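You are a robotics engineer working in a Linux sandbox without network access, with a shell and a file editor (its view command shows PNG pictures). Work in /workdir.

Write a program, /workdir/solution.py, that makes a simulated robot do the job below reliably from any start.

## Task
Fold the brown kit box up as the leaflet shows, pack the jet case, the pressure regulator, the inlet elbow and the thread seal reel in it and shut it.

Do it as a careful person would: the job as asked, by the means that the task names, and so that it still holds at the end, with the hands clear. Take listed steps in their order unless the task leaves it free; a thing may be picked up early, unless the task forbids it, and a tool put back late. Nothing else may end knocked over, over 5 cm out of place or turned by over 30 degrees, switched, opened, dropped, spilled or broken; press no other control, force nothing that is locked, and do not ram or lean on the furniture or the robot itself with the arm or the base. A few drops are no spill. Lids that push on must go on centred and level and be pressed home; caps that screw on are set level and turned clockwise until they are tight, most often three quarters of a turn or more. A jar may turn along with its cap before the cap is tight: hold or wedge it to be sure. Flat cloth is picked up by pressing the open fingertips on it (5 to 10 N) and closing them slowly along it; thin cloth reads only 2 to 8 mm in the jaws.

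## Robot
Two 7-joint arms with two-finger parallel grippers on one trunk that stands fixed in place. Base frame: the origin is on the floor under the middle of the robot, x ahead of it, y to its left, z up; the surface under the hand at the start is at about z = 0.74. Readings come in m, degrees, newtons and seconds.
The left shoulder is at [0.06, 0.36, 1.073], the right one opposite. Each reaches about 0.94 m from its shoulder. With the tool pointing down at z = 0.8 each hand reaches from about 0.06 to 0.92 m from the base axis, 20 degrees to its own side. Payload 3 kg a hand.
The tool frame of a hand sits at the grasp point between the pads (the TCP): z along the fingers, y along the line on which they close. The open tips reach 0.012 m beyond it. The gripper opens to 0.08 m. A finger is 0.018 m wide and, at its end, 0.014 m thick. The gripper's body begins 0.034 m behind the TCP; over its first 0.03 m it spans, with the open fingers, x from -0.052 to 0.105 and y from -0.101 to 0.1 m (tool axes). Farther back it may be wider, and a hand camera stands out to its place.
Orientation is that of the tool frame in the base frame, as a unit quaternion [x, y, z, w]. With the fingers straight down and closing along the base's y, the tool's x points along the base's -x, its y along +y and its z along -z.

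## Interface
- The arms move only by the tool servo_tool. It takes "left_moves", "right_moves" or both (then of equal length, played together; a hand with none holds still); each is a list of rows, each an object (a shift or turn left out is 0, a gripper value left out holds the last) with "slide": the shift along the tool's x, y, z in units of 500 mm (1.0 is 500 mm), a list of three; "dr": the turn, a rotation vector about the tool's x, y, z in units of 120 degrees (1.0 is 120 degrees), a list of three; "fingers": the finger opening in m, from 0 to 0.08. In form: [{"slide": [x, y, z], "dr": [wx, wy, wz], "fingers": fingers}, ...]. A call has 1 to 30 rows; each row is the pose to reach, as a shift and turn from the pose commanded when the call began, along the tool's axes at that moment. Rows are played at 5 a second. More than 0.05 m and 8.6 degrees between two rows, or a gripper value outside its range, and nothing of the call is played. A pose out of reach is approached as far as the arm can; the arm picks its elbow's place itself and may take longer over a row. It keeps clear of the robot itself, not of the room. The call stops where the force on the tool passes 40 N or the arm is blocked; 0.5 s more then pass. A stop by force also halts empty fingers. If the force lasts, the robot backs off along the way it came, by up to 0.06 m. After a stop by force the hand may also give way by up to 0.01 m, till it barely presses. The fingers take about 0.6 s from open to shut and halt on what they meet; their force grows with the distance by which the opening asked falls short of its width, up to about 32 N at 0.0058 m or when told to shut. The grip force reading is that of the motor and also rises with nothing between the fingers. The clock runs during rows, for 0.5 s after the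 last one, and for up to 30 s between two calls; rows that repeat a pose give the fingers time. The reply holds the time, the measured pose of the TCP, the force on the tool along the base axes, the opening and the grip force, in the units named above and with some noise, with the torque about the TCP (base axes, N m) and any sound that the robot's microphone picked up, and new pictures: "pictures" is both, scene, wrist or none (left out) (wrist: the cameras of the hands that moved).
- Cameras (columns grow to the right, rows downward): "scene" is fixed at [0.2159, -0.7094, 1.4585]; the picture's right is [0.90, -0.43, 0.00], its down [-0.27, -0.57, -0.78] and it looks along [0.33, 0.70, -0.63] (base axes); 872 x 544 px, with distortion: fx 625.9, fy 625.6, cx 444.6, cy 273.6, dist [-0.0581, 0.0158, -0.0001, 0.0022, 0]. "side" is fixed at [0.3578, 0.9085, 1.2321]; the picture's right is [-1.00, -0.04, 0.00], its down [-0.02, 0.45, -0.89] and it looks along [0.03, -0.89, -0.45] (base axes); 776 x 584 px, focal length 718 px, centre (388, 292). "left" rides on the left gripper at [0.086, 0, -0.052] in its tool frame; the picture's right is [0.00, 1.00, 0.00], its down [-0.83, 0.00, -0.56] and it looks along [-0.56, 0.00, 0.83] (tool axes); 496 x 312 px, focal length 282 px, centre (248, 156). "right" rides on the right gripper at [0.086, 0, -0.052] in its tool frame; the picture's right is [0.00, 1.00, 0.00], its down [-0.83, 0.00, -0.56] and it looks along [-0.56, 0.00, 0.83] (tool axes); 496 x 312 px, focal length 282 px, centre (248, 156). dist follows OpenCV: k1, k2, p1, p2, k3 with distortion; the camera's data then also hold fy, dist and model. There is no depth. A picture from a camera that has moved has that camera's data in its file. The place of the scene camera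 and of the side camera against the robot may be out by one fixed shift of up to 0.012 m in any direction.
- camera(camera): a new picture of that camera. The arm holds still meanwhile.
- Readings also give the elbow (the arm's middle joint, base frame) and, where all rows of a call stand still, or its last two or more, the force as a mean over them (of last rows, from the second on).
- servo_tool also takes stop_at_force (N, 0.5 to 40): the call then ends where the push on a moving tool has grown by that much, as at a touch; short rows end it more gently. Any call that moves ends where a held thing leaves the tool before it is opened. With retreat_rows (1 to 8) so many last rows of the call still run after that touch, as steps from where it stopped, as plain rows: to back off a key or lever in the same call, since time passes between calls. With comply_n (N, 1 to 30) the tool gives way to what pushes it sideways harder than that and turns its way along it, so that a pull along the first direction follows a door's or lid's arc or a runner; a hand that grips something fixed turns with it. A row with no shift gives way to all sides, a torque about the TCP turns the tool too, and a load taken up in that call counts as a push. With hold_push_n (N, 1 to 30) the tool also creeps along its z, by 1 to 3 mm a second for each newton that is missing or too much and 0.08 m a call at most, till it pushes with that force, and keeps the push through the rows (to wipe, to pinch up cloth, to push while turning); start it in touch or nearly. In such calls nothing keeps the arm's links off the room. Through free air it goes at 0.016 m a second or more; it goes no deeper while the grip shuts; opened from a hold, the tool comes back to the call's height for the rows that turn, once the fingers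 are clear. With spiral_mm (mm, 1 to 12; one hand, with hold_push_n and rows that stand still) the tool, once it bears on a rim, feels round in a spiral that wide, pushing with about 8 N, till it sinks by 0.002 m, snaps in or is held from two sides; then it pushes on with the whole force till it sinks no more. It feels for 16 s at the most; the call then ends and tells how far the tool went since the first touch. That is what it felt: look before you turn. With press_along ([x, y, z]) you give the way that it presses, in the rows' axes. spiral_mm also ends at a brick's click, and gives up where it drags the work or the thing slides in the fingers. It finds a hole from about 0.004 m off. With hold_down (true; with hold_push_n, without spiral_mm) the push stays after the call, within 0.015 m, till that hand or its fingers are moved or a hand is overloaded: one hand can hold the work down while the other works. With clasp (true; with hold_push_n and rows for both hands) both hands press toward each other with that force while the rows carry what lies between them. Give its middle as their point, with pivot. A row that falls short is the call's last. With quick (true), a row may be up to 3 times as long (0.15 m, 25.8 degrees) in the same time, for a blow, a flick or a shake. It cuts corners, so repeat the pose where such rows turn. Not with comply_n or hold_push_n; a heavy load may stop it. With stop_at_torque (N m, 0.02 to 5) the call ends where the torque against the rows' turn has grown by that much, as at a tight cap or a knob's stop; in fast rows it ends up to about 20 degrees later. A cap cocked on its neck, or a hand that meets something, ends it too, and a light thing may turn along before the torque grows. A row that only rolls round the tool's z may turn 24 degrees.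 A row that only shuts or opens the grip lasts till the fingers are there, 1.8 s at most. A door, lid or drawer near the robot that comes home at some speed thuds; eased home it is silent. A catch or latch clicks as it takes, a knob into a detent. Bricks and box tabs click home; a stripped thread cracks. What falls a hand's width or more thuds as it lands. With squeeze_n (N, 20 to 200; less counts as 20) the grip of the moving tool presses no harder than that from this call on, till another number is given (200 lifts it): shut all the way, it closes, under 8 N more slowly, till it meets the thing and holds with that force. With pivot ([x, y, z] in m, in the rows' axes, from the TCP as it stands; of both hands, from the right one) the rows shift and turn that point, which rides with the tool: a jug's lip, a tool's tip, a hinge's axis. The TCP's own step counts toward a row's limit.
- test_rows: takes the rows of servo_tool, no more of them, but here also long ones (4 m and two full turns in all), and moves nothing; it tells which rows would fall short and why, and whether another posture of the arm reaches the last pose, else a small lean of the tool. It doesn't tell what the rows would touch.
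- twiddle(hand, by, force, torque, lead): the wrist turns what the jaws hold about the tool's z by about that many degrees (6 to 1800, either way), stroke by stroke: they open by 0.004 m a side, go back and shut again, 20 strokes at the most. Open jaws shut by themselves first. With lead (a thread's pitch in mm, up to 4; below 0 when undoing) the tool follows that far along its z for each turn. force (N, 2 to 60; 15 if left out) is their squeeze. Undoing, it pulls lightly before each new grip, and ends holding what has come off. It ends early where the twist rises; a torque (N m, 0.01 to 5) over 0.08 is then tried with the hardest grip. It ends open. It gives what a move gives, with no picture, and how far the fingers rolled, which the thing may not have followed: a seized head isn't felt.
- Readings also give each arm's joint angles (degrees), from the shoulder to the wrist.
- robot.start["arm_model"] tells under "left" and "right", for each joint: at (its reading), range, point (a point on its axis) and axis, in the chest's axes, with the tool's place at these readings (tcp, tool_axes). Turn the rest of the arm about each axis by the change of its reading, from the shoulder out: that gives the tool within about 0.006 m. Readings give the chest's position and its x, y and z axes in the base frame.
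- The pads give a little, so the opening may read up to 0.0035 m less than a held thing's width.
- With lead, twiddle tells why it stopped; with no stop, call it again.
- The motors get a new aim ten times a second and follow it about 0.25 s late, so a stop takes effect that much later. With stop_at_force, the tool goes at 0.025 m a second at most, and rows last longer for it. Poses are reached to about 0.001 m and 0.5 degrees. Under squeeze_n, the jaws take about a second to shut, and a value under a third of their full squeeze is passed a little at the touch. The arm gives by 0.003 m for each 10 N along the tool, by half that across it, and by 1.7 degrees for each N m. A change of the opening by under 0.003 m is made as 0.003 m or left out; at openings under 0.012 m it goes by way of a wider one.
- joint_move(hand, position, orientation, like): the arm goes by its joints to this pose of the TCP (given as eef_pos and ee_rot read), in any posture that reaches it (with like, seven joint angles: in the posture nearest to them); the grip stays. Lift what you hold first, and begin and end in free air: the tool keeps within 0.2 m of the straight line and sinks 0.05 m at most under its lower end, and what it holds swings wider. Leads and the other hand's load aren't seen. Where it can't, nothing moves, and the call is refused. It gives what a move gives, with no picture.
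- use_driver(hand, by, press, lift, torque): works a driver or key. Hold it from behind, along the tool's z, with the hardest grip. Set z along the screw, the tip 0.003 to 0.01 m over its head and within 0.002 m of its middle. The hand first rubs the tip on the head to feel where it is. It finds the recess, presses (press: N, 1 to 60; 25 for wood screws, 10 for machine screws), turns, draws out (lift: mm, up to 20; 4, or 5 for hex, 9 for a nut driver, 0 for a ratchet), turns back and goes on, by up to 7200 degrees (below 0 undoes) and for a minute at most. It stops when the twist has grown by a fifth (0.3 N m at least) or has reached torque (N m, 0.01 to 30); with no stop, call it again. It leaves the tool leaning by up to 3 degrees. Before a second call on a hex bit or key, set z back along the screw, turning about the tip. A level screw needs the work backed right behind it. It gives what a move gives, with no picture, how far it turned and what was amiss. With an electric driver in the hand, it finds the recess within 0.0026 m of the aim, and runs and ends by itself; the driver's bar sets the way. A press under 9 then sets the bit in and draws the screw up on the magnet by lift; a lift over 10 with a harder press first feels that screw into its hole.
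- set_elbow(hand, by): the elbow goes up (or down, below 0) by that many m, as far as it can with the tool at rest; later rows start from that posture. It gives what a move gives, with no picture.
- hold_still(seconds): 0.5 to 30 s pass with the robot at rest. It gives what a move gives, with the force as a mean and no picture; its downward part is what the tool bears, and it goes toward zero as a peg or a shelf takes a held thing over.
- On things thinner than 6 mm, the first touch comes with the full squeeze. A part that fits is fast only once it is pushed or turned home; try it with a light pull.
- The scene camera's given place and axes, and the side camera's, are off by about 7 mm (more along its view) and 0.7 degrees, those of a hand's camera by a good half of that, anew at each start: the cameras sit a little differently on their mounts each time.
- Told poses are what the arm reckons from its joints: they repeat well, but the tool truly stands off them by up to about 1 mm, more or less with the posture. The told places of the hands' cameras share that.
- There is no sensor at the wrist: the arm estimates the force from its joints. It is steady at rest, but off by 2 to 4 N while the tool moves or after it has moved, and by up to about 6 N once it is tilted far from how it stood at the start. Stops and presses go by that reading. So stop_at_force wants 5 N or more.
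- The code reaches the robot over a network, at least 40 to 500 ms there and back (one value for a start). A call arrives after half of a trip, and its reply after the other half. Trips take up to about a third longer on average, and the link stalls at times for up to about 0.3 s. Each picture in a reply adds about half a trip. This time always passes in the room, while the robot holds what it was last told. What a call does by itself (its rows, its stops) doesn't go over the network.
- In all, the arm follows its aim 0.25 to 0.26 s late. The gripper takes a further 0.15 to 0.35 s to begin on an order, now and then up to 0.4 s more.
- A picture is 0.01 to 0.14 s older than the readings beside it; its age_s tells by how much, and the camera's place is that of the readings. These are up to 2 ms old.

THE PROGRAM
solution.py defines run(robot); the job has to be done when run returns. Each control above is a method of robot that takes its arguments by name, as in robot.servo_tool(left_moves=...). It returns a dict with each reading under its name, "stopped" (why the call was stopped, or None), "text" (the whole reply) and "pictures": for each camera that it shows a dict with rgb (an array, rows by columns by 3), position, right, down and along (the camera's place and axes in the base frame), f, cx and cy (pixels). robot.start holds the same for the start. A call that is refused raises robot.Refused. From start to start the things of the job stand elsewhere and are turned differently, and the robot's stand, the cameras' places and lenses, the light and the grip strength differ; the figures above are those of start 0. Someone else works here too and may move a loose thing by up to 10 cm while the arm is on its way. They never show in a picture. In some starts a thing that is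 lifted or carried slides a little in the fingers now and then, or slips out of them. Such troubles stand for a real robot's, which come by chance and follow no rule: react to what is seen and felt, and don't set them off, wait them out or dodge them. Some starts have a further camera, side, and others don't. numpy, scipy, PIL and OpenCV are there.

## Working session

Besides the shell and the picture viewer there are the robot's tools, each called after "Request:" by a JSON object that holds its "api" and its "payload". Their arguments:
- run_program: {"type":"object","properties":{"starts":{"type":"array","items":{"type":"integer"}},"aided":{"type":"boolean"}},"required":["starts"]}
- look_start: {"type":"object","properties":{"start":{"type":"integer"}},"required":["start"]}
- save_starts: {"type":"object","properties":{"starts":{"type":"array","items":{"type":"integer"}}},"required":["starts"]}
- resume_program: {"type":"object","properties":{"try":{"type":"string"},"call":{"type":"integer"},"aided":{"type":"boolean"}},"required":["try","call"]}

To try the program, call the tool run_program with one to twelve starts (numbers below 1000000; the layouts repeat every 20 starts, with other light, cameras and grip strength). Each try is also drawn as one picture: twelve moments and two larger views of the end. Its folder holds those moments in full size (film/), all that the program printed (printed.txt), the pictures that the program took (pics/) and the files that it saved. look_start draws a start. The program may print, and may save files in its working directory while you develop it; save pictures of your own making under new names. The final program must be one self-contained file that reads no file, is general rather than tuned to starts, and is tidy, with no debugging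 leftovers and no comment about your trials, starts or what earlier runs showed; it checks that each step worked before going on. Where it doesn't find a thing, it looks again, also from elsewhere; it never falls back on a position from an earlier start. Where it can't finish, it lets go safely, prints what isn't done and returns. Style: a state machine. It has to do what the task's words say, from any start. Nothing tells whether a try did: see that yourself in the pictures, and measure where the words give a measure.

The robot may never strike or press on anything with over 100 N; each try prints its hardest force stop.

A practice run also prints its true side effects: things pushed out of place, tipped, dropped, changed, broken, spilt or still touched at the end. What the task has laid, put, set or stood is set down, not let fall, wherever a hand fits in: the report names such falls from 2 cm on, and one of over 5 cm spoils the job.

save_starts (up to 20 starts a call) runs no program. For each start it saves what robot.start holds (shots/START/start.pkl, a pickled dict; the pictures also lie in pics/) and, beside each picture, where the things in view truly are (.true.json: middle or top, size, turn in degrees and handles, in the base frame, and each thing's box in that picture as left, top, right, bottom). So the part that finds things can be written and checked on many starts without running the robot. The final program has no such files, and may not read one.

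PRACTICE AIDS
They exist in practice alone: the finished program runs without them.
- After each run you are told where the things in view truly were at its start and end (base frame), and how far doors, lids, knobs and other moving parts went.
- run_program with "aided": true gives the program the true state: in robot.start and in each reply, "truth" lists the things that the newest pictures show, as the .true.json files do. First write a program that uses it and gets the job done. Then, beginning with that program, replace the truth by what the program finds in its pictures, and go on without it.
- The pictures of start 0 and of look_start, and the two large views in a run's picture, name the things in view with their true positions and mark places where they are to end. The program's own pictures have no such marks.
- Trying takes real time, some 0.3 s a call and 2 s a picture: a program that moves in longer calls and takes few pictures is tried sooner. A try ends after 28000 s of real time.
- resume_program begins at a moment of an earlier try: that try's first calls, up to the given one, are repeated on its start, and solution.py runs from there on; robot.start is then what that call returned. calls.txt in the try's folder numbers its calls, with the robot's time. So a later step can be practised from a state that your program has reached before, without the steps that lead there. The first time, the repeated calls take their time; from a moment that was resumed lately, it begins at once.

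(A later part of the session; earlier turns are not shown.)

View /workdir/tmp/ends.png

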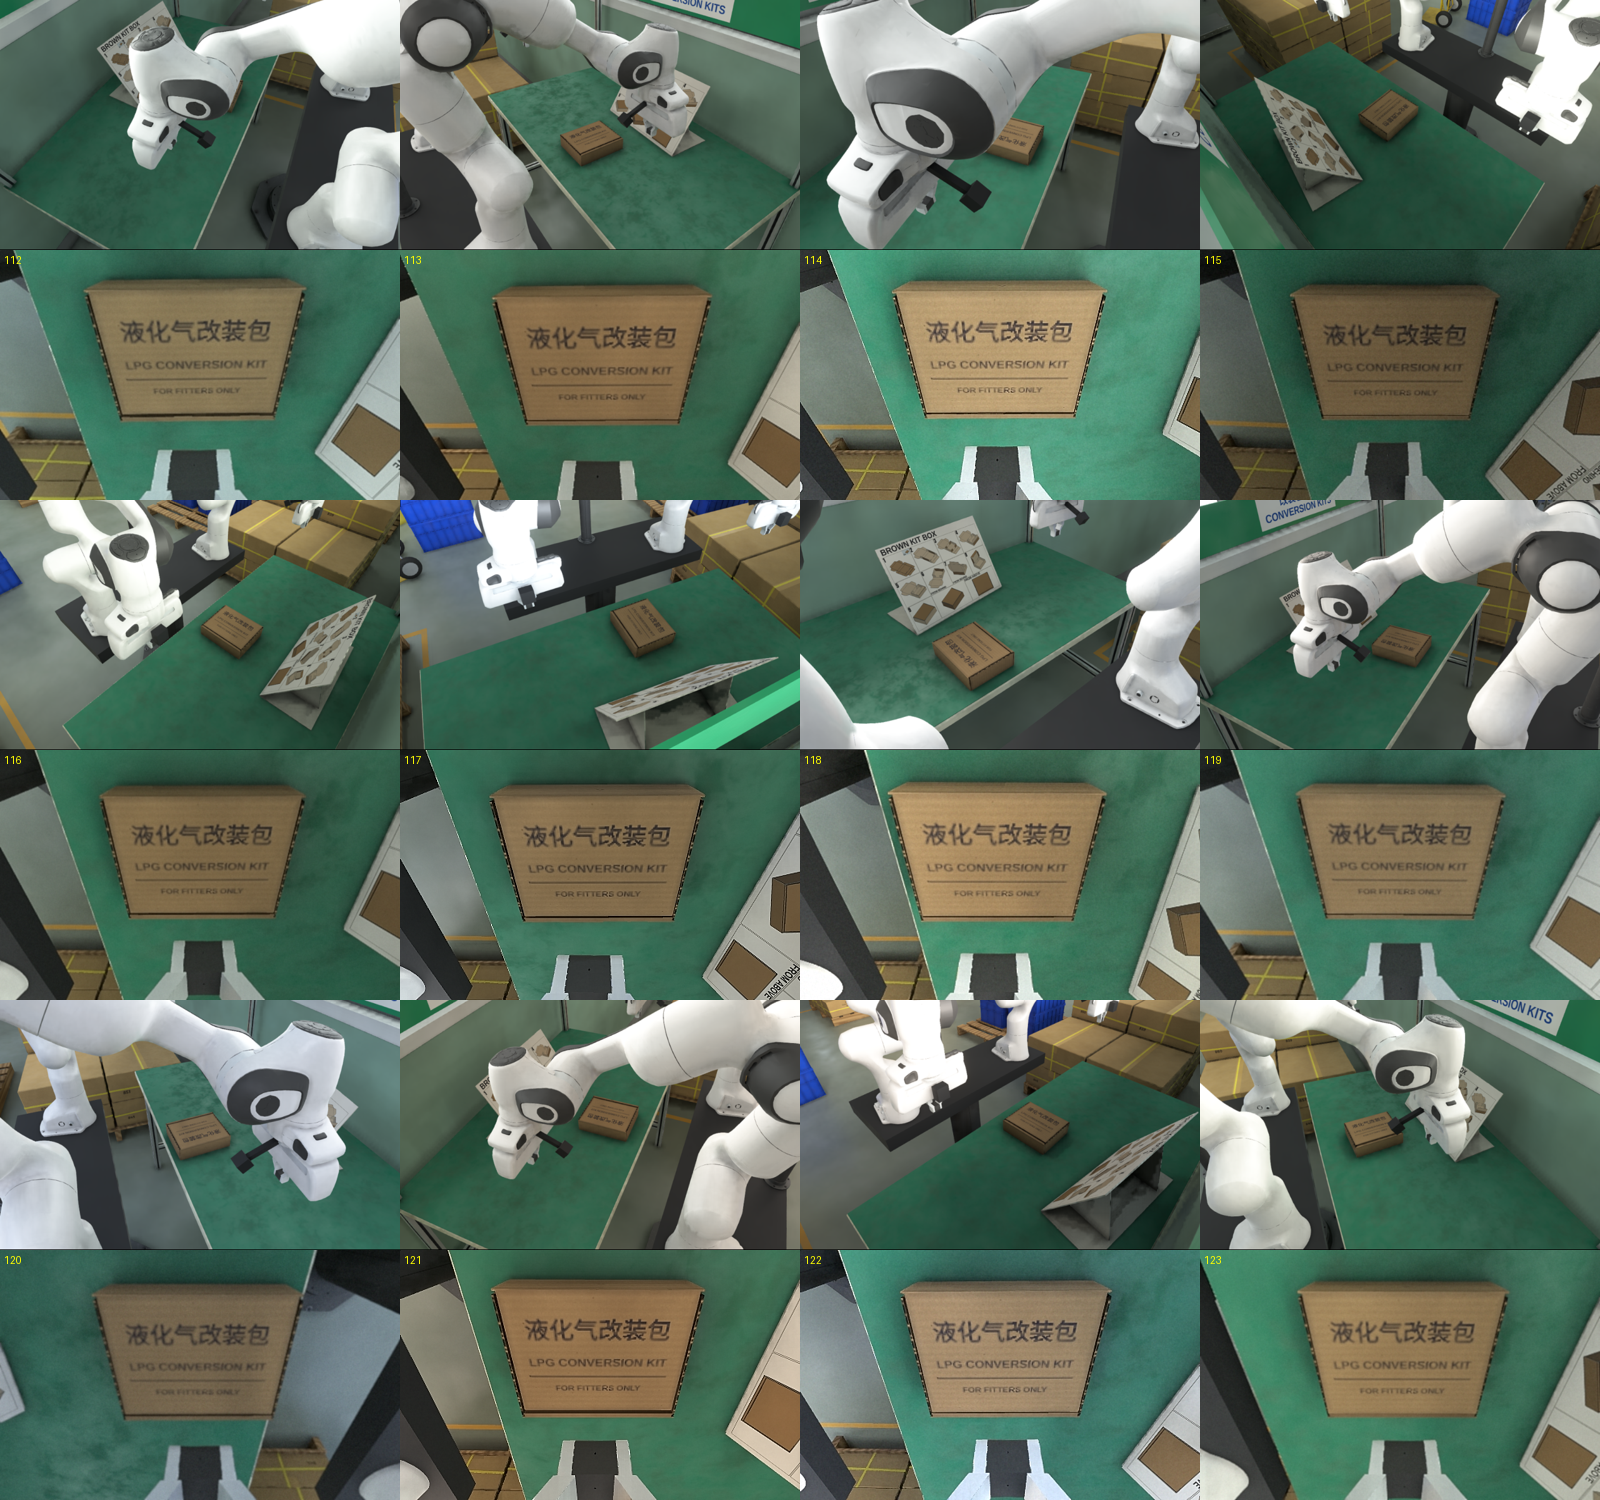

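View /workdir/tmp/leaf.png

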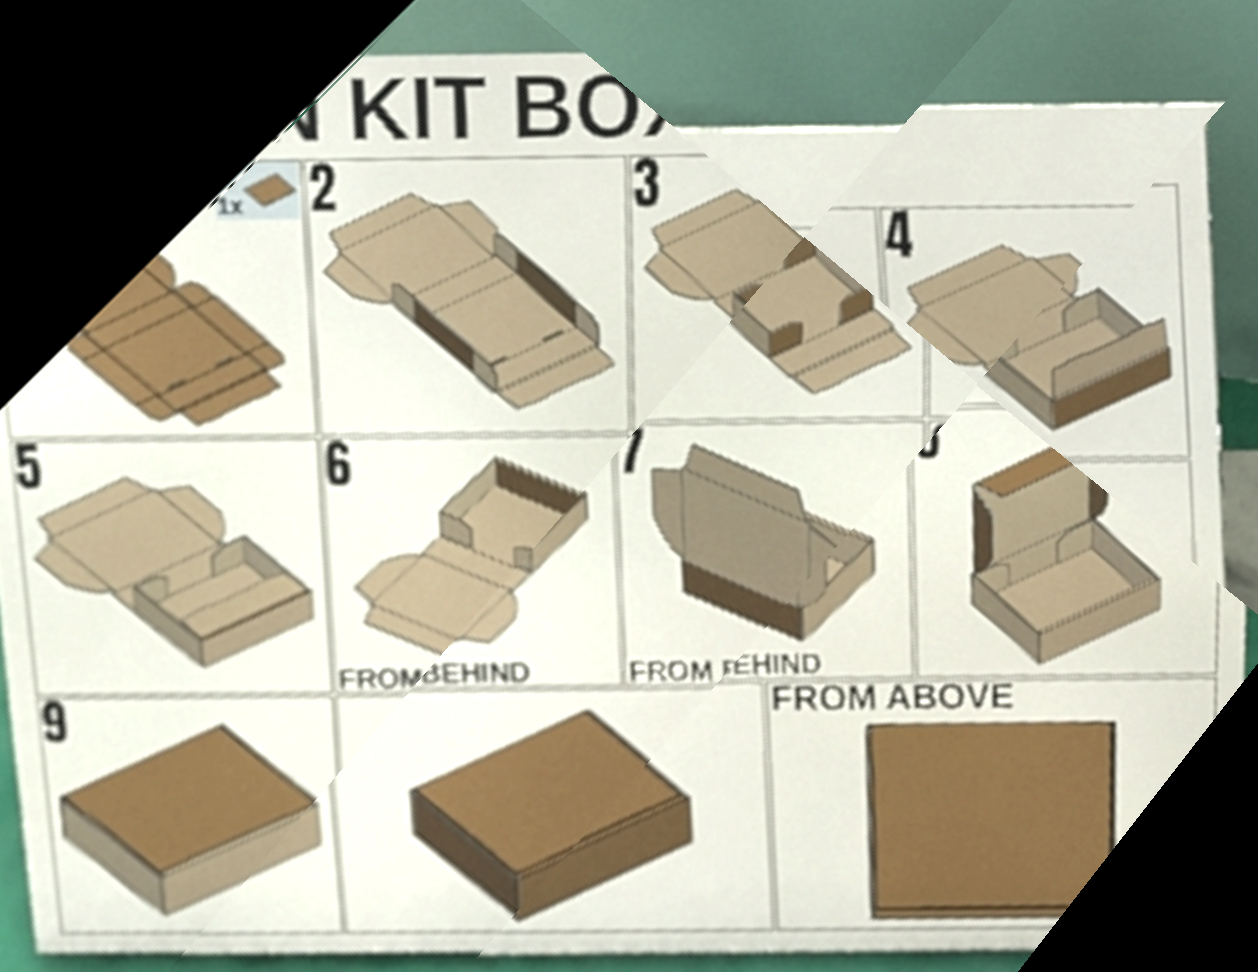

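Request:
{"api": "run_program", "payload": {"starts": [124,125,126,127,128,129,130,131]}}

```text
start 124: the program ran to its end; ended at 1047 s after 570 calls; force stops 0; side effects: none; picture: runs/088_start124/film.png
truly, at the start (base frame, m): brown kit box middle [0.463, -0.148, 0.741], turned 12.0 degrees; jet case middle [0.46, -0.501, 0.75], turned 100.0 degrees; brown kit box inside top [0.462, -0.146, 0.742], turned 12.0 degrees; pressure regulator middle [0.597, -0.509, 0.751], turned -10.0 degrees; inlet elbow middle [0.523, 0.218, 0.75], turned 110.0 degrees; thread seal reel middle [0.634, 0.121, 0.749], turned 136.0 degrees; brown kit box left front ear middle [0.366, -0.276, 0.741], turned to -0.0 degrees (shut 90.0, open 0.0); brown kit box inner wall middle [0.497, -0.303, 0.741], turned to -0.0 degrees (shut 90.0, open 0.0); brown kit box wall top middle [0.491, -0.276, 0.741], turned to -0.0 degrees (shut 90.0, open 0.0); brown kit box front wall middle [0.485, -0.249, 0.741], turned to -0.0 degrees (shut 90.0, open 0.0); brown kit box right back ear middle [0.559, -0.021, 0.741], turned to 0.0 degrees (shut 90.0, open 0.0); brown kit box right lid wing middle [0.528, 0.077, 0.741], turned to 0.0 degrees (shut 90.0, open 0.0); leaflet middle [0.847, -0.133, 0.873], turned -83.0 degrees; brown kit box right side middle [0.581, -0.122, 0.741], turned to 0.0 degrees (shut 90.0, open 0.0); brown kit box left side middle [0.344, -0.174, 0.741], turned to 0.0 degrees (shut 90.0, open 0.0); brown kit box right front ear middle [0.604, -0.224, 0.741], turned to -0.0 degrees (shut 90.0, open 0.0)
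truly, at the end (base frame, m): brown kit box middle [0.521, -0.053, 0.741], turned 3.0 degrees; jet case middle [0.478, -0.08, 0.752], turned 2.0 degrees; brown kit box inside top [0.521, -0.052, 0.742], turned 3.0 degrees; pressure regulator middle [0.568, -0.075, 0.753], turned 2.0 degrees; inlet elbow middle [0.481, -0.02, 0.753], turned 3.0 degrees; thread seal reel middle [0.557, -0.014, 0.751], turned 93.0 degrees; brown kit box wall top middle [0.525, -0.129, 0.792], turned to 88.7 degrees (shut 90.0, open 0.0); brown kit box left front ear middle [0.458, -0.132, 0.766], turned to 89.6 degrees (shut 90.0, open 0.0); brown kit box front wall middle [0.525, -0.132, 0.767], turned to 89.4 degrees (shut 90.0, open 0.0); brown kit box inner wall middle [0.524, -0.125, 0.767], turned to 90.5 degrees (shut 90.0, open 0.0); brown kit box lid flap middle [0.524, -0.122, 0.77], turned to 87.1 degrees (shut 90.0, open 0.0); brown kit box right front ear middle [0.592, -0.126, 0.766], turned to 89.6 degrees (shut 90.0, open 0.0)
truly, parts that move: brown kit box left front ear turns from 90 (shut) to 0 (open) degrees: -0 at the start, -59.9 to 155.7 on the way, 89.6 at the end; brown kit box inner wall turns from 90 (shut) to 0 (open) degrees: -0 at the start, -0 to 108.2 on the way, 90.5 at the end; brown kit box wall top turns from 90 (shut) to 0 (open) degrees: -0 at the start, -0 to 98.2 on the way, 88.7 at the end; brown kit box front wall turns from 90 (shut) to 0 (open) degrees: -0 at the start, -0.2 to 90 on the way, 89.4 at the end; brown kit box right back ear turns from 90 (shut) to 0 (open) degrees: 0 at the start, -49.6 to 156.2 on the way, 89.5 at the end; brown kit box right lid wing turns from 90 (shut) to 0 (open) degrees: 0 at the start, 0 to 170.1 on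 the way, 96.8 at the end; brown kit box right side turns from 90 (shut) to 0 (open) degrees: 0 at the start, 0 to 156.9 on the way, 89.8 at the end; brown kit box left side turns from 90 (shut) to 0 (open) degrees: 0 at the start, 0 to 160 on the way, 90 at the end
packing: stopped in row 10 (left hand): the held thing left the tool; the commanded pose is now the measured one
packing: stopped in row 6 (left hand): the held thing left the tool; the commanded pose is now the measured one
The box is folded, packed and shut.

start 125: the program ran to its end; ended at 1017 s after 518 calls; force stops 0; side effects: none; picture: runs/088_start125/film.png
truly, at the start (base frame, m): brown kit box middle [0.448, -0.161, 0.741], turned -17.0 degrees; jet case middle [0.675, -0.449, 0.75], turned 84.0 degrees; brown kit box inside top [0.448, -0.16, 0.742], turned -17.0 degrees; pressure regulator middle [0.484, -0.418, 0.751], turned 88.0 degrees; inlet elbow middle [0.373, 0.216, 0.75], turned -85.0 degrees; thread seal reel middle [0.536, 0.203, 0.749], turned -136.0 degrees; brown kit box right front ear middle [0.533, -0.297, 0.741], turned to -0.0 degrees (shut 90.0, open 0.0); brown kit box lid middle [0.507, 0.032, 0.741], turned to 0.0 degrees (shut 90.0, open 0.0); brown kit box lid flap middle [0.534, 0.123, 0.741], turned to 0.0 degrees (shut 90.0, open 0.0); brown kit box left lid wing middle [0.401, 0.068, 0.741], turned to 0.0 degrees (shut 90.0, open 0.0); brown kit box inner wall middle [0.401, -0.314, 0.741], turned to -0.0 degrees (shut 90.0, open 0.0); brown kit box wall top middle [0.409, -0.287, 0.741], turned to -0.0 degrees (shut 90.0, open 0.0); brown kit box back wall middle [0.478, -0.062, 0.741], turned to -0.0 degrees (shut 90.0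, open 0.0); brown kit box front wall middle [0.418, -0.26, 0.741], turned to -0.0 degrees (shut 90.0, open 0.0); brown kit box right side middle [0.564, -0.197, 0.741], turned to 0.0 degrees (shut 90.0, open 0.0); brown kit box right lid wing middle [0.615, 0.003, 0.741], turned to 0.0 degrees (shut 90.0, open 0.0)
truly, at the end (base frame, m): brown kit box middle [0.486, -0.059, 0.741], turned 0.0 degrees; jet case middle [0.44, -0.08, 0.752], turned 0.0 degrees; brown kit box inside top [0.486, -0.057, 0.742], turned 0.0 degrees; pressure regulator middle [0.528, -0.077, 0.753], turned 1.0 degrees; inlet elbow middle [0.448, -0.021, 0.753], turned -175.0 degrees; thread seal reel middle [0.522, -0.02, 0.751], turned -166.0 degrees; brown kit box wall top middle [0.486, -0.134, 0.791], turned to 95.5 degrees (shut 90.0, open 0.0); brown kit box front wall middle [0.486, -0.137, 0.767], turned to 89.5 degrees (shut 90.0, open 0.0); brown kit box lid flap middle [0.486, -0.127, 0.771], turned to 87.4 degrees (shut 90.0, open 0.0); brown kit box inner wall middle [0.486, -0.131, 0.766], turned to 83.7 degrees (shut 90.0, open 0.0); brown kit box left front ear middle [0.419, -0.135, 0.766], turned to 89.6 degrees (shut 90.0, open 0.0); brown kit box right front ear middle [0.553, -0.134, 0.766], turned to 89.6 degrees (shut 90.0, open 0.0); brown kit box lid middle [0.486, -0.052, 0.792], turned to 92.3 degrees (shut 90.0, open 0.0)
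truly, parts that move: brown kit box right front ear turns from 90 (shut) to 0 (open) degrees: -0 at the start, -59.6 to 155.1 on the way, 89.6 at the end; brown kit box lid turns from 90 (shut) to 0 (open) degrees: 0 at the start, -4.2 to 92.3 on the way, 92.3 at the end; brown kit box lid flap turns from 90 (shut) to 0 (open) degrees: 0 at the start, -0.2 to 113.3 on the way, 87.4 at the end; brown kit box left lid wing turns from 90 (shut) to 0 (open) degrees: 0 at the start, 0 to 172 on the way, 99.4 at the end; brown kit box inner wall turns from 90 (shut) to 0 (open) degrees: -0 at the start, -0 to 107.7 on the way, 83.7 at the end; brown kit box wall top turns from 90 (shut) to 0 (open) degrees: -0 at the start, -0 to 98.2 on the way, 95.5 at the end; brown kit box back wall turns from 90 (shut) to 0 (open) degrees: -0 at the start, -0.4 to 90.5 on the way, 87.6 at the end; brown kit box front wall turns from 90 (shut) to 0 (open) degrees: -0 at the start, -0.2 to 90.5 on the way, 89.5 at the end
The box is folded, packed and shut.

start 126: the program ran to its end; ended at 1086 s after 573 calls; force stops 0; side effects: none; picture: runs/088_start126/film.png
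truly, at the start (base frame, m): brown kit box middle [0.509, -0.047, 0.741], turned 8.0 degrees; jet case middle [0.464, -0.305, 0.75], turned 32.0 degrees; brown kit box inside top [0.508, -0.046, 0.742], turned 8.0 degrees; pressure regulator middle [0.327, -0.369, 0.751], turned 8.0 degrees; inlet elbow middle [0.418, 0.354, 0.75], turned -140.0 degrees; thread seal reel middle [0.323, 0.28, 0.749], turned -104.0 degrees; leaflet middle [0.779, 0.141, 0.873], turned -79.0 degrees; brown kit box right lid wing middle [0.591, 0.172, 0.741], turned to 0.0 degrees (shut 90.0, open 0.0); brown kit box right back ear middle [0.615, 0.071, 0.741], turned to 0.0 degrees (shut 90.0, open 0.0); brown kit box lid middle [0.481, 0.153, 0.741], turned to 0.0 degrees (shut 90.0, open 0.0); brown kit box lid flap middle [0.468, 0.247, 0.741], turned to 0.0 degrees (shut 90.0, open 0.0); brown kit box back wall middle [0.495, 0.055, 0.741], turned to -0.0 degrees (shut 90.0, open 0.0); brown kit box right side middle [0.629, -0.031, 0.741], turned to 0.0 degrees (shut 90.0, open 0.0); brown kit box inner wall middle [0.53, -0.205, 0.741], turned to -0.0 degrees (shut 90.0, open 0.0); brown kit box right front ear middle [0.643, -0.134, 0.741], turned to -0.0 degrees (shut 90.0, open 0.0); brown kit box wall top middle [0.526, -0.178, 0.741], turned to -0.0 degrees (shut 90.0, open 0.0)
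truly, at the end (base frame, m): brown kit box middle [0.439, -0.057, 0.741], turned 1.0 degrees; jet case middle [0.391, -0.08, 0.752], turned 1.0 degrees; brown kit box inside top [0.439, -0.056, 0.742], turned 1.0 degrees; pressure regulator middle [0.481, -0.077, 0.753], turned 0.0 degrees; inlet elbow middle [0.397, -0.024, 0.753], turned 93.0 degrees; thread seal reel middle [0.474, -0.02, 0.751], turned -167.0 degrees; brown kit box wall top middle [0.441, -0.133, 0.792], turned to 93.8 degrees (shut 90.0, open 0.0); brown kit box front wall middle [0.441, -0.135, 0.767], turned to 89.5 degrees (shut 90.0, open 0.0); brown kit box lid flap middle [0.441, -0.125, 0.777], turned to 89.2 degrees (shut 90.0, open 0.0); brown kit box right front ear middle [0.508, -0.131, 0.766], turned to 89.6 degrees (shut 90.0, open 0.0); brown kit box inner wall middle [0.441, -0.129, 0.767], turned to 85.4 degrees (shut 90.0, open 0.0); brown kit box left front ear middle [0.374, -0.134, 0.766], turned to 89.6 degrees (shut 90.0, open 0.0); brown kit box lid middle [0.439, -0.051, 0.795], turned to 90.1 degrees (shut 90.0, open 0.0)
truly, parts that move: brown kit box right lid wing turns from 90 (shut) to 0 (open) degrees: 0 at the start, 0 to 170.2 on the way, 97.4 at the end; brown kit box right back ear turns from 90 (shut) to 0 (open) degrees: 0 at the start, -64 to 155.2 on the way, 89.5 at the end; brown kit box lid turns from 90 (shut) to 0 (open) degrees: 0 at the start, -4.5 to 90.1 on the way, 90.1 at the end; brown kit box lid flap turns from 90 (shut) to 0 (open) degrees: 0 at the start, -0.2 to 109.9 on the way, 89.2 at the end; brown kit box back wall turns from 90 (shut) to 0 (open) degrees: -0 at the start, -0.3 to 90.5 on the way, 87.4 at the end; brown kit box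 right side turns from 90 (shut) to 0 (open) degrees: 0 at the start, 0 to 161.1 on the way, 90.6 at the end; brown kit box inner wall turns from 90 (shut) to 0 (open) degrees: -0 at the start, -0 to 108.1 on the way, 85.4 at the end; brown kit box right front ear turns from 90 (shut) to 0 (open) degrees: -0 at the start, -63.7 to 156 on the way, 89.6 at the end
making room: the inlet elbow is not between the fingers
packing: stopped in row 11 (left hand): the held thing left the tool; the commanded pose is now the measured one
The box is folded, packed and shut.

start 127: the program ran to its end; ended at 1057 s after 542 calls; force stops 0; side effects: none; picture: runs/088_start127/film.png
truly, at the start (base frame, m): brown kit box middle [0.445, -0.035, 0.741], turned 159.0 degrees; jet case middle [0.309, -0.386, 0.75], turned 76.0 degrees; brown kit box inside top [0.444, -0.036, 0.742], turned 159.0 degrees; pressure regulator middle [0.568, -0.369, 0.751], turned -75.0 degrees; inlet elbow middle [0.436, 0.382, 0.75], turned 148.0 degrees; thread seal reel middle [0.538, 0.215, 0.749], turned 117.0 degrees; brown kit box left lid wing middle [0.474, -0.267, 0.741], turned to 0.0 degrees (shut 90.0, open 0.0); brown kit box lid middle [0.371, -0.223, 0.741], turned to 0.0 degrees (shut 90.0, open 0.0); brown kit box left back ear middle [0.52, -0.175, 0.741], turned to 0.0 degrees (shut 90.0, open 0.0); brown kit box back wall middle [0.407, -0.131, 0.741], turned to -0.0 degrees (shut 90.0, open 0.0); brown kit box lid flap middle [0.337, -0.312, 0.741], turned to 0.0 degrees (shut 90.0, open 0.0); leaflet middle [0.807, 0.03, 0.873], turned -93.0 degrees; brown kit box inner wall middle [0.503, 0.114, 0.741], turned to -0.0 degrees (shut 90.0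, open 0.0); brown kit box right lid wing middle [0.266, -0.186, 0.741], turned to 0.0 degrees (shut 90.0, open 0.0); brown kit box left side middle [0.558, -0.079, 0.741], turned to 0.0 degrees (shut 90.0, open 0.0); brown kit box wall top middle [0.493, 0.088, 0.741], turned to -0.0 degrees (shut 90.0, open 0.0)
truly, at the end (base frame, m): brown kit box middle [0.494, 0.061, 0.741], turned 180.0 degrees; jet case middle [0.449, 0.085, 0.752], turned -1.0 degrees; brown kit box inside top [0.493, 0.059, 0.742], turned 180.0 degrees; pressure regulator middle [0.537, 0.08, 0.753], turned 180.0 degrees; inlet elbow middle [0.453, 0.028, 0.753], turned 88.0 degrees; thread seal reel middle [0.53, 0.027, 0.751], turned 89.0 degrees; brown kit box wall top middle [0.494, 0.136, 0.792], turned to 91.7 degrees (shut 90.0, open 0.0); brown kit box front wall middle [0.494, 0.139, 0.767], turned to 89.4 degrees (shut 90.0, open 0.0); brown kit box inner wall middle [0.494, 0.133, 0.767], turned to 87.5 degrees (shut 90.0, open 0.0); brown kit box right front ear middle [0.427, 0.137, 0.767], turned to 89.6 degrees (shut 90.0, open 0.0); brown kit box lid flap middle [0.494, 0.129, 0.77], turned to 87.0 degrees (shut 90.0, open 0.0); brown kit box left front ear middle [0.561, 0.136, 0.766], turned to 89.6 degrees (shut 90.0, open 0.0); brown kit box lid middle [0.493, 0.054, 0.791], turned to 92.8 degrees (shut 90.0, open 0.0)
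truly, parts that move: brown kit box left lid wing turns from 90 (shut) to 0 (open) degrees: 0 at the start, 0 to 172 on the way, 98.7 at the end; brown kit box lid turns from 90 (shut) to 0 (open) degrees: 0 at the start, -4.5 to 92.8 on the way, 92.8 at the end; brown kit box left back ear turns from 90 (shut) to 0 (open) degrees: 0 at the start, -57.7 to 155.6 on the way, 89.5 at the end; brown kit box back wall turns from 90 (shut) to 0 (open) degrees: -0 at the start, -0.3 to 90.5 on the way, 87.6 at the end; brown kit box lid flap turns from 90 (shut) to 0 (open) degrees: 0 at the start, -0.2 to 109.5 on the way, 87 at the end; brown kit box inner wall turns from 90 (shut) to 0 (open) degrees: -0 at the start, -0 to 109.8 on the way, 87.5 at the end; brown kit box right lid wing turns from 90 (shut) to 0 (open) degrees: 0 at the start, 0 to 171.2 on the way, 98.2 at the end; brown kit box left side turns from 90 (shut) to 0 (open) degrees: 0 at the start, 0 to 159.1 on the way, 90.3 at the end
packing: stopped in row 15 (right hand): the held thing left the tool; the commanded pose is now the measured one
packing: stopped in row 4 (right hand): the held thing left the tool; the commanded pose is now the measured one
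The box is folded, packed and shut.

start 128: the program ran to its end; ended at 992 s after 498 calls; force stops 0; side effects: none; picture: runs/088_start128/film.png
truly, at the start (base frame, m): brown kit box middle [0.614, -0.14, 0.741], turned 8.0 degrees; jet case middle [0.697, -0.546, 0.75], turned -36.0 degrees; brown kit box inside top [0.614, -0.138, 0.742], turned 8.0 degrees; pressure regulator middle [0.489, -0.471, 0.751], turned 28.0 degrees; inlet elbow middle [0.569, 0.208, 0.75], turned -142.0 degrees; thread seal reel middle [0.818, 0.146, 0.749], turned 125.0 degrees; brown kit box lid middle [0.585, 0.061, 0.741], turned to 0.0 degrees (shut 90.0, open 0.0); brown kit box lid flap middle [0.571, 0.154, 0.741], turned to 0.0 degrees (shut 90.0, open 0.0); brown kit box left lid wing middle [0.474, 0.048, 0.741], turned to 0.0 degrees (shut 90.0, open 0.0); brown kit box right lid wing middle [0.695, 0.08, 0.741], turned to 0.0 degrees (shut 90.0, open 0.0); brown kit box back wall middle [0.599, -0.037, 0.741], turned to -0.0 degrees (shut 90.0, open 0.0); brown kit box left back ear middle [0.479, -0.055, 0.741], turned to 0.0 degrees (shut 90.0, open 0.0); brown kit box right back ear middle [0.719, -0.021, 0.741], turned to 0.0 degrees (shut 90.0, open 0.0); brown kit box left side middle [0.493, -0.157, 0.741], turned to 0.0 degrees (shut 90.0, open 0.0); brown kit box right side middle [0.734, -0.122, 0.741], turned to 0.0 degrees (shut 90.0, open 0.0); brown kit box left front ear middle [0.509, -0.261, 0.741], turned to -0.0 degrees (shut 90.0, open 0.0)
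truly, at the end (base frame, m): brown kit box middle [0.541, -0.055, 0.741], turned 1.0 degrees; jet case middle [0.495, -0.076, 0.752], turned 1.0 degrees; brown kit box inside top [0.541, -0.054, 0.742], turned 1.0 degrees; pressure regulator middle [0.583, -0.074, 0.753], turned 0.0 degrees; inlet elbow middle [0.5, -0.02, 0.753], turned -176.0 degrees; thread seal reel middle [0.576, -0.017, 0.751], turned 66.0 degrees; brown kit box wall top middle [0.542, -0.131, 0.792], turned to 90.4 degrees (shut 90.0, open 0.0); brown kit box left front ear middle [0.475, -0.131, 0.766], turned to 89.6 degrees (shut 90.0, open 0.0); brown kit box front wall middle [0.542, -0.134, 0.767], turned to 89.4 degrees (shut 90.0, open 0.0); brown kit box lid flap middle [0.542, -0.124, 0.772], turned to 87.7 degrees (shut 90.0, open 0.0); brown kit box inner wall middle [0.542, -0.127, 0.767], turned to 88.8 degrees (shut 90.0, open 0.0); brown kit box right front ear middle [0.609, -0.13, 0.767], turned to 89.6 degrees (shut 90.0, open 0.0)
truly, parts that move: brown kit box lid turns from 90 (shut) to 0 (open) degrees: 0 at the start, -4.4 to 92 on the way, 92 at the end; brown kit box lid flap turns from 90 (shut) to 0 (open) degrees: 0 at the start, -0.2 to 105.1 on the way, 87.7 at the end; brown kit box left lid wing turns from 90 (shut) to 0 (open) degrees: 0 at the start, 0 to 171.6 on the way, 98.1 at the end; brown kit box right lid wing turns from 90 (shut) to 0 (open) degrees: 0 at the start, 0 to 172 on the way, 98.3 at the end; brown kit box back wall turns from 90 (shut) to 0 (open) degrees: -0 at the start, -0.4 to 90.5 on the way, 87.6 at the end; brown kit box left back ear turns from 90 (shut) to 0 (open) degrees: 0 at the start, -62.7 to 156.4 on the way, 89.5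 at the end; brown kit box right back ear turns from 90 (shut) to 0 (open) degrees: 0 at the start, -46.6 to 155.9 on the way, 89.4 at the end; brown kit box left side turns from 90 (shut) to 0 (open) degrees: 0 at the start, 0 to 160.6 on the way, 90 at the end
packing: the inlet elbow is not between the fingers
The box is folded, packed and shut.

start 129: the program ran to its end; ended at 953 s after 523 calls; force stops 0; side effects: none; picture: runs/088_start129/film.png
truly, at the start (base frame, m): brown kit box middle [0.631, -0.043, 0.741], turned 21.0 degrees; jet case middle [0.503, -0.292, 0.75], turned -107.0 degrees; brown kit box inside top [0.631, -0.042, 0.742], turned 21.0 degrees; pressure regulator middle [0.718, -0.318, 0.751], turned -6.0 degrees; inlet elbow middle [0.501, 0.358, 0.75], turned 65.0 degrees; thread seal reel middle [0.634, 0.318, 0.749], turned -111.0 degrees; brown kit box left front ear middle [0.555, -0.184, 0.741], turned to -0.0 degrees (shut 90.0, open 0.0); brown kit box right lid wing middle [0.663, 0.189, 0.741], turned to 0.0 degrees (shut 90.0, open 0.0); brown kit box lid flap middle [0.526, 0.235, 0.741], turned to 0.0 degrees (shut 90.0, open 0.0); brown kit box left side middle [0.517, -0.086, 0.741], turned to 0.0 degrees (shut 90.0, open 0.0); brown kit box lid middle [0.559, 0.146, 0.741], turned to 0.0 degrees (shut 90.0, open 0.0); brown kit box front wall middle [0.668, -0.14, 0.741], turned to -0.0 degrees (shut 90.0, open 0.0); brown kit box wall top middle [0.678, -0.166, 0.741], turned to -0.0 degrees (shut 90.0, open 0.0); brown kit box inner wall middle [0.688, -0.192, 0.741], turned to -0.0 degrees (shut 90.0, open 0.0); brown kit box right back ear middle [0.708, 0.096, 0.741], turned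 to 0.0 degrees (shut 90.0, open 0.0); brown kit box left back ear middle [0.481, 0.01, 0.741], turned to 0.0 degrees (shut 90.0, open 0.0)
truly, at the end (base frame, m): brown kit box middle [0.547, -0.062, 0.741], turned 0.0 degrees; jet case middle [0.502, -0.084, 0.752], turned 179.0 degrees; brown kit box inside top [0.547, -0.061, 0.742], turned 0.0 degrees; pressure regulator middle [0.59, -0.084, 0.753], turned 0.0 degrees; inlet elbow middle [0.506, -0.028, 0.753], turned -2.0 degrees; thread seal reel middle [0.583, -0.025, 0.751], turned -141.0 degrees; brown kit box wall top middle [0.546, -0.138, 0.792], turned to 90.3 degrees (shut 90.0, open 0.0); brown kit box left front ear middle [0.479, -0.137, 0.767], turned to 89.6 degrees (shut 90.0, open 0.0); brown kit box front wall middle [0.546, -0.141, 0.767], turned to 89.4 degrees (shut 90.0, open 0.0); brown kit box lid flap middle [0.546, -0.131, 0.776], turned to 88.9 degrees (shut 90.0, open 0.0); brown kit box inner wall middle [0.546, -0.135, 0.767], turned to 88.9 degrees (shut 90.0, open 0.0); brown kit box right front ear middle [0.614, -0.138, 0.767], turned to 89.6 degrees (shut 90.0, open 0.0); brown kit box lid middle [0.547, -0.056, 0.794], turned to 90.5 degrees (shut 90.0, open 0.0); brown kit box left lid wing middle [0.456, -0.059, 0.775], turned to 95.3 degrees (shut 90.0, open 0.0)
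truly, parts that move: brown kit box left front ear turns from 90 (shut) to 0 (open) degrees: -0 at the start, -48.4 to 156.1 on the way, 89.6 at the end; brown kit box right lid wing turns from 90 (shut) to 0 (open) degrees: 0 at the start, 0 to 171.6 on the way, 96.9 at the end; brown kit box lid flap turns from 90 (shut) to 0 (open) degrees: 0 at the start, -0.2 to 106.6 on the way, 88.9 at the end; brown kit box left side turns from 90 (shut) to 0 (open) degrees: 0 at the start, 0 to 156.6 on the way, 89.2 at the end; brown kit box lid turns from 90 (shut) to 0 (open) degrees: 0 at the start, -4.4 to 90.5 on the way, 90.5 at the end; brown kit box front wall turns from 90 (shut) to 0 (open) degrees: -0 at the start, -0.2 to 90.1 on the way, 89.4 at the end; brown kit box wall top turns from 90 (shut) to 0 (open) degrees: -0 at the start, -0 to 98.1 on the way, 90.3 at the end; brown kit box inner wall turns from 90 (shut) to 0 (open) degrees: -0 at the start, -0 to 106.6 on the way, 88.9 at the end
The box is folded, packed and shut.

start 130: the program ran to its end; ended at 1009 s after 511 calls; force stops 0; side effects: none; picture: runs/088_start130/film.png
truly, at the start (base frame, m): brown kit box middle [0.592, -0.036, 0.741], turned 31.0 degrees; jet case middle [0.696, -0.349, 0.75], turned 170.0 degrees; brown kit box inside top [0.592, -0.034, 0.742], turned 31.0 degrees; pressure regulator middle [0.547, -0.353, 0.751], turned -10.0 degrees; inlet elbow middle [0.49, 0.46, 0.75], turned 79.0 degrees; thread seal reel middle [0.587, 0.353, 0.749], turned -93.0 degrees; brown kit box lid middle [0.487, 0.137, 0.741], turned to 0.0 degrees (shut 90.0, open 0.0); brown kit box right lid wing middle [0.58, 0.198, 0.741], turned to 0.0 degrees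 (shut 90.0, open 0.0); brown kit box lid flap middle [0.437, 0.218, 0.741], turned to 0.0 degrees (shut 90.0, open 0.0); brown kit box back wall middle [0.538, 0.053, 0.741], turned to -0.0 degrees (shut 90.0, open 0.0); brown kit box right back ear middle [0.642, 0.115, 0.741], turned to 0.0 degrees (shut 90.0, open 0.0); brown kit box left lid wing middle [0.39, 0.082, 0.741], turned to 0.0 degrees (shut 90.0, open 0.0); brown kit box left front ear middle [0.543, -0.188, 0.741], turned to -0.0 degrees (shut 90.0, open 0.0); brown kit box left back ear middle [0.435, -0.011, 0.741], turned to 0.0 degrees (shut 90.0, open 0.0); brown kit box wall top middle [0.661, -0.148, 0.741], turned to -0.0 degrees (shut 90.0, open 0.0); brown kit box front wall middle [0.646, -0.124, 0.741], turned to -0.0 degrees (shut 90.0, open 0.0)
truly, at the end (base frame, m): brown kit box middle [0.542, -0.053, 0.741], turned 1.0 degrees; jet case middle [0.495, -0.074, 0.752], turned -180.0 degrees; brown kit box inside top [0.542, -0.051, 0.742], turned 1.0 degrees; pressure regulator middle [0.584, -0.071, 0.753], turned 0.0 degrees; inlet elbow middle [0.501, -0.016, 0.753], turned 0.0 degrees; thread seal reel middle [0.577, -0.014, 0.751], turned -123.0 degrees; brown kit box wall top middle [0.544, -0.128, 0.792], turned to 90.5 degrees (shut 90.0, open 0.0); brown kit box left front ear middle [0.476, -0.129, 0.767], turned to 89.6 degrees (shut 90.0, open 0.0); brown kit box front wall middle [0.544, -0.131, 0.767], turned to 89.4 degrees (shut 90.0, open 0.0); brown kit box lid flap middle [0.543, -0.121, 0.772], turned to 87.9 degrees (shut 90.0, open 0.0); brown kit box inner wall middle [0.543, -0.125, 0.767], turned to 88.7 degrees (shut 90.0, open 0.0); brown kit box right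 front ear middle [0.611, -0.127, 0.767], turned to 89.6 degrees (shut 90.0, open 0.0)
truly, parts that move: brown kit box lid turns from 90 (shut) to 0 (open) degrees: 0 at the start, -4.3 to 91.8 on the way, 91.8 at the end; brown kit box right lid wing turns from 90 (shut) to 0 (open) degrees: 0 at the start, 0 to 172 on the way, 99 at the end; brown kit box lid flap turns from 90 (shut) to 0 (open) degrees: 0 at the start, -0.2 to 114.8 on the way, 87.9 at the end; brown kit box back wall turns from 90 (shut) to 0 (open) degrees: -0 at the start, -1 to 90.5 on the way, 87.5 at the end; brown kit box right back ear turns from 90 (shut) to 0 (open) degrees: 0 at the start, -70.4 to 155.3 on the way, 89.4 at the end; brown kit box left lid wing turns from 90 (shut) to 0 (open) degrees: 0 at the start, 0 to 170 on the way, 96.8 at the end; brown kit box left front ear turns from 90 (shut) to 0 (open) degrees: -0 at the start, -66.6 to 156.1 on the way, 89.6 at the end; brown kit box left back ear turns from 90 (shut) to 0 (open) degrees: 0 at the start, -66.9 to 156.1 on the way, 89.4 at the end
The box is folded, packed and shut.

start 131: the program ran to its end; ended at 1239 s after 553 calls; force stops 0; side effects: none; picture: runs/088_start131/film.png
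truly, at the start (base frame, m): brown kit box middle [0.464, -0.205, 0.741], turned 12.0 degrees; jet case middle [0.557, -0.441, 0.75], turned -37.0 degrees; brown kit box inside top [0.464, -0.204, 0.742], turned 12.0 degrees; pressure regulator middle [0.636, -0.524, 0.751], turned -25.0 degrees; inlet elbow middle [0.367, 0.133, 0.75], turned 15.0 degrees; thread seal reel middle [0.689, -0.032, 0.749], turned -25.0 degrees; brown kit box right back ear middle [0.561, -0.079, 0.741], turned to 0.0 degrees (shut 90.0, open 0.0); brown kit box right lid wing middle [0.53, 0.019, 0.741], turned to 0.0 degrees (shut 90.0, open 0.0); brown kit box right side middle [0.583, -0.18, 0.741], turned to 0.0 degrees (shut 90.0, open 0.0); brown kit box inner wall middle [0.498, -0.361, 0.741], turned to -0.0 degrees (shut 90.0, open 0.0); brown kit box back wall middle [0.443, -0.104, 0.741], turned to -0.0 degrees (shut 90.0, open 0.0); brown kit box wall top middle [0.492, -0.334, 0.741], turned to -0.0 degrees (shut 90.0, open 0.0); brown kit box lid middle [0.422, -0.007, 0.741], turned to 0.0 degrees (shut 90.0, open 0.0); brown kit box front wall middle [0.486, -0.307, 0.741], turned to -0.0 degrees (shut 90.0, open 0.0); brown kit box right front ear middle [0.605, -0.282, 0.741], turned to -0.0 degrees (shut 90.0, open 0.0); brown kit box lid flap middle [0.402, 0.085, 0.741], turned to 0.0 degrees (shut 90.0, open 0.0)
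truly, at the end (base frame, m): brown kit box middle [0.532, -0.06, 0.741], turned 2.0 degrees; jet case middle [0.486, -0.083, 0.752], turned 2.0 degrees; brown kit box inside top [0.532, -0.059, 0.742], turned 2.0 degrees; pressure regulator middle [0.574, -0.079, 0.753], turned 3.0 degrees; inlet elbow middle [0.491, -0.025, 0.753], turned 2.0 degrees; thread seal reel middle [0.568, -0.022, 0.751], turned -23.0 degrees; brown kit box wall top middle [0.535, -0.135, 0.792], turned to 89.2 degrees (shut 90.0, open 0.0); brown kit box left front ear middle [0.468, -0.138, 0.767], turned to 89.6 degrees (shut 90.0, open 0.0); brown kit box front wall middle [0.535, -0.138, 0.767], turned to 89.4 degrees (shut 90.0, open 0.0); brown kit box inner wall middle [0.535, -0.132, 0.767], turned to 90.0 degrees (shut 90.0, open 0.0); brown kit box lid flap middle [0.534, -0.128, 0.77], turned to 87.2 degrees (shut 90.0, open 0.0); brown kit box right front ear middle [0.601, -0.133, 0.766], turned to 89.6 degrees (shut 90.0, open 0.0); brown kit box lid middle [0.531, -0.054, 0.792], turned to 92.5 degrees (shut 90.0, open 0.0); brown kit box left lid wing middle [0.442, -0.061, 0.772], turned to 98.0 degrees (shut 90.0, open 0.0)
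truly, parts that move: brown kit box right back ear turns from 90 (shut) to 0 (open) degrees: 0 at the start, -70.4 to 155.6 on the way, 89.5 at the end; brown kit box right lid wing turns from 90 (shut) to 0 (open) degrees: 0 at the start, 0 to 169 on the way, 97.6 at the end; brown kit box right side turns from 90 (shut) to 0 (open) degrees: 0 at the start, 0 to 162.5 on the way, 90.3 at the end; brown kit box inner wall turns from 90 (shut) to 0 (open) degrees: -0 at the start, -0 to 108.2 on the way, 90 at the end; brown kit box back wall turns from 90 (shut) to 0 (open) degrees: -0 at the start, -1.7 to 90.5 on the way, 87.6 at the end; brown kit box wall top turns from 90 (shut) to 0 (open) degrees: -0 at the start, -0 to 98.1 on the way, 89.2 at the end; brown kit box lid turns from 90 (shut) to 0 (open) degrees: 0 at the start, -4.4 to 92.5 on the way, 92.5 at the end; brown kit box front wall turns from 90 (shut) to 0 (open) degrees: -0 at the start, -0.2 to 90.3 on the way, 89.4 at the end
the flap: the card is not between the fingers
packing: the thread seal reel is not between the fingers
The box is folded, packed and shut.
```

```bash
cd /workdir; python3 - <<'EOF'
from PIL import Image, ImageDraw
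import glob,re
W=Image.new('RGB',(4*320,2*400))
for k,s in enumerate(range(124,132)):
    f=sorted(glob.glob(f'runs/088_start{s}/film/*'))[-1]
    p=sorted(glob.glob(f'runs/088_start{s}/pics/*.png'),key=lambda x:int(re.findall(r'(\d+)_[a-z]+\.png',x)[0]))[-1]
    x,y=k%4*320,k//4*400
    W.paste(Image.open(f).resize((320,200)),(x,y)); W.paste(Image.open(p).resize((320,200)),(x,y+200))
    ImageDraw.Draw(W).text((x+4,y+204),str(s),fill='yellow')
W.save('tmp/ends.png')
EOF
md5sum solution.py tmp/final_v1.py runs/088_start131/solution.py runs/087_start112/solution.py; grep -v "The box is folded" runs/08[78]_start*/printed.txt | sed -E 's/runs.08._start//; s/.printed.txt//; s/stopped in row.*left the tool.*/SLIP/' | cut -c1-90
```

```text
7cf83161a4d68f194a93ea126d54eced  solution.py
7cf83161a4d68f194a93ea126d54eced  tmp/final_v1.py
7cf83161a4d68f194a93ea126d54eced  runs/088_start131/solution.py
7cf83161a4d68f194a93ea126d54eced  runs/087_start112/solution.py
113:packing: SLIP
113:packing: SLIP
116:making room: the thread seal reel is not between the fingers
118:packing: a finger met something by the jet case
119:packing: the pressure regulator is not between the fingers
120:locking the front wall: the tabs have not clicked home
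121:making room: SLIP
123:packing: the inlet elbow is not between the fingers
124:packing: SLIP
124:packing: SLIP
126:making room: the inlet elbow is not between the fingers
126:packing: SLIP
127:packing: SLIP
127:packing: SLIP
128:packing: the inlet elbow is not between the fingers
131:the flap: the card is not between the fingers
131:packing: the thread seal reel is not between the fingers
```

View /workdir/tmp/ends.png

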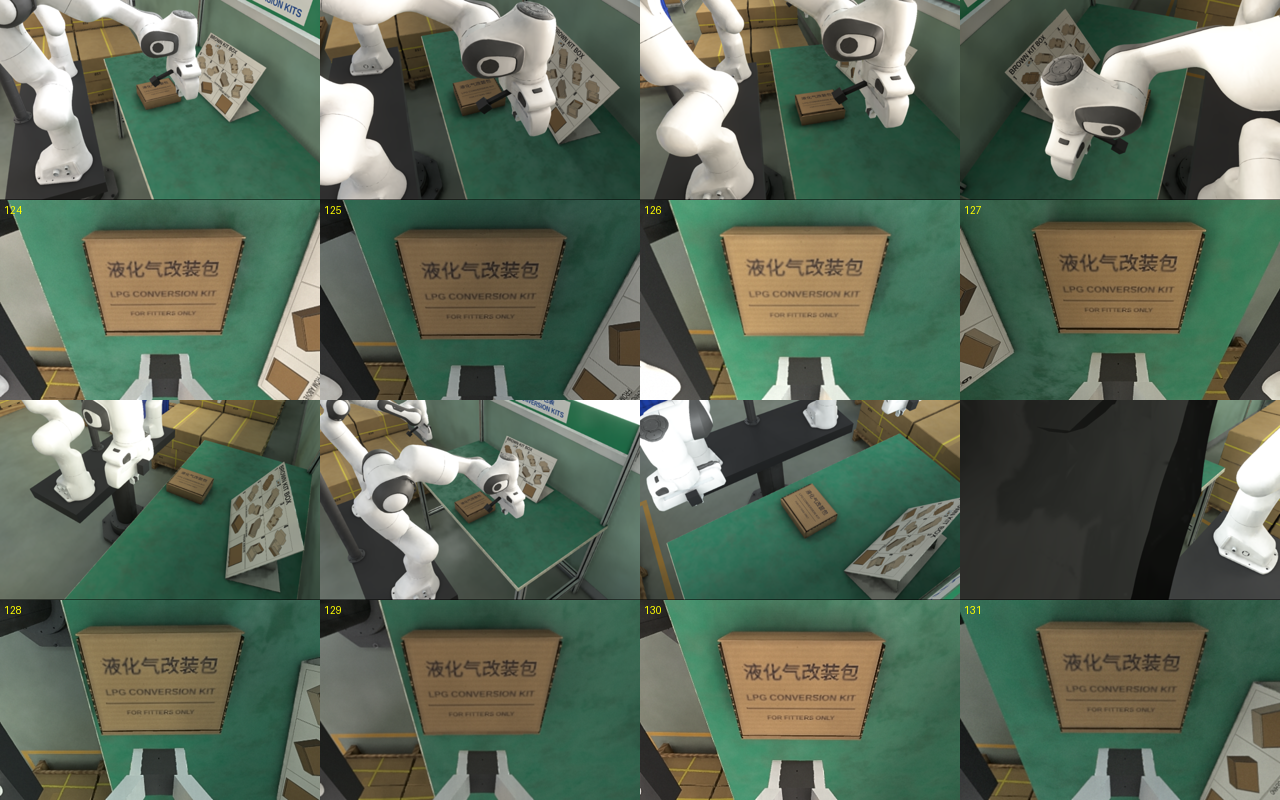

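```bash
cd /workdir && md5sum solution.py tmp/final_v1.py && python3 -m py_compile solution.py && wc -l solution.py && grep -nE "open\(|pickle|np\.load|imread|imwrite|truth|\.save\(" solution.py | head
```

```text
7cf83161a4d68f194a93ea126d54eced  solution.py
7cf83161a4d68f194a93ea126d54eced  tmp/final_v1.py
1603 solution.py
```

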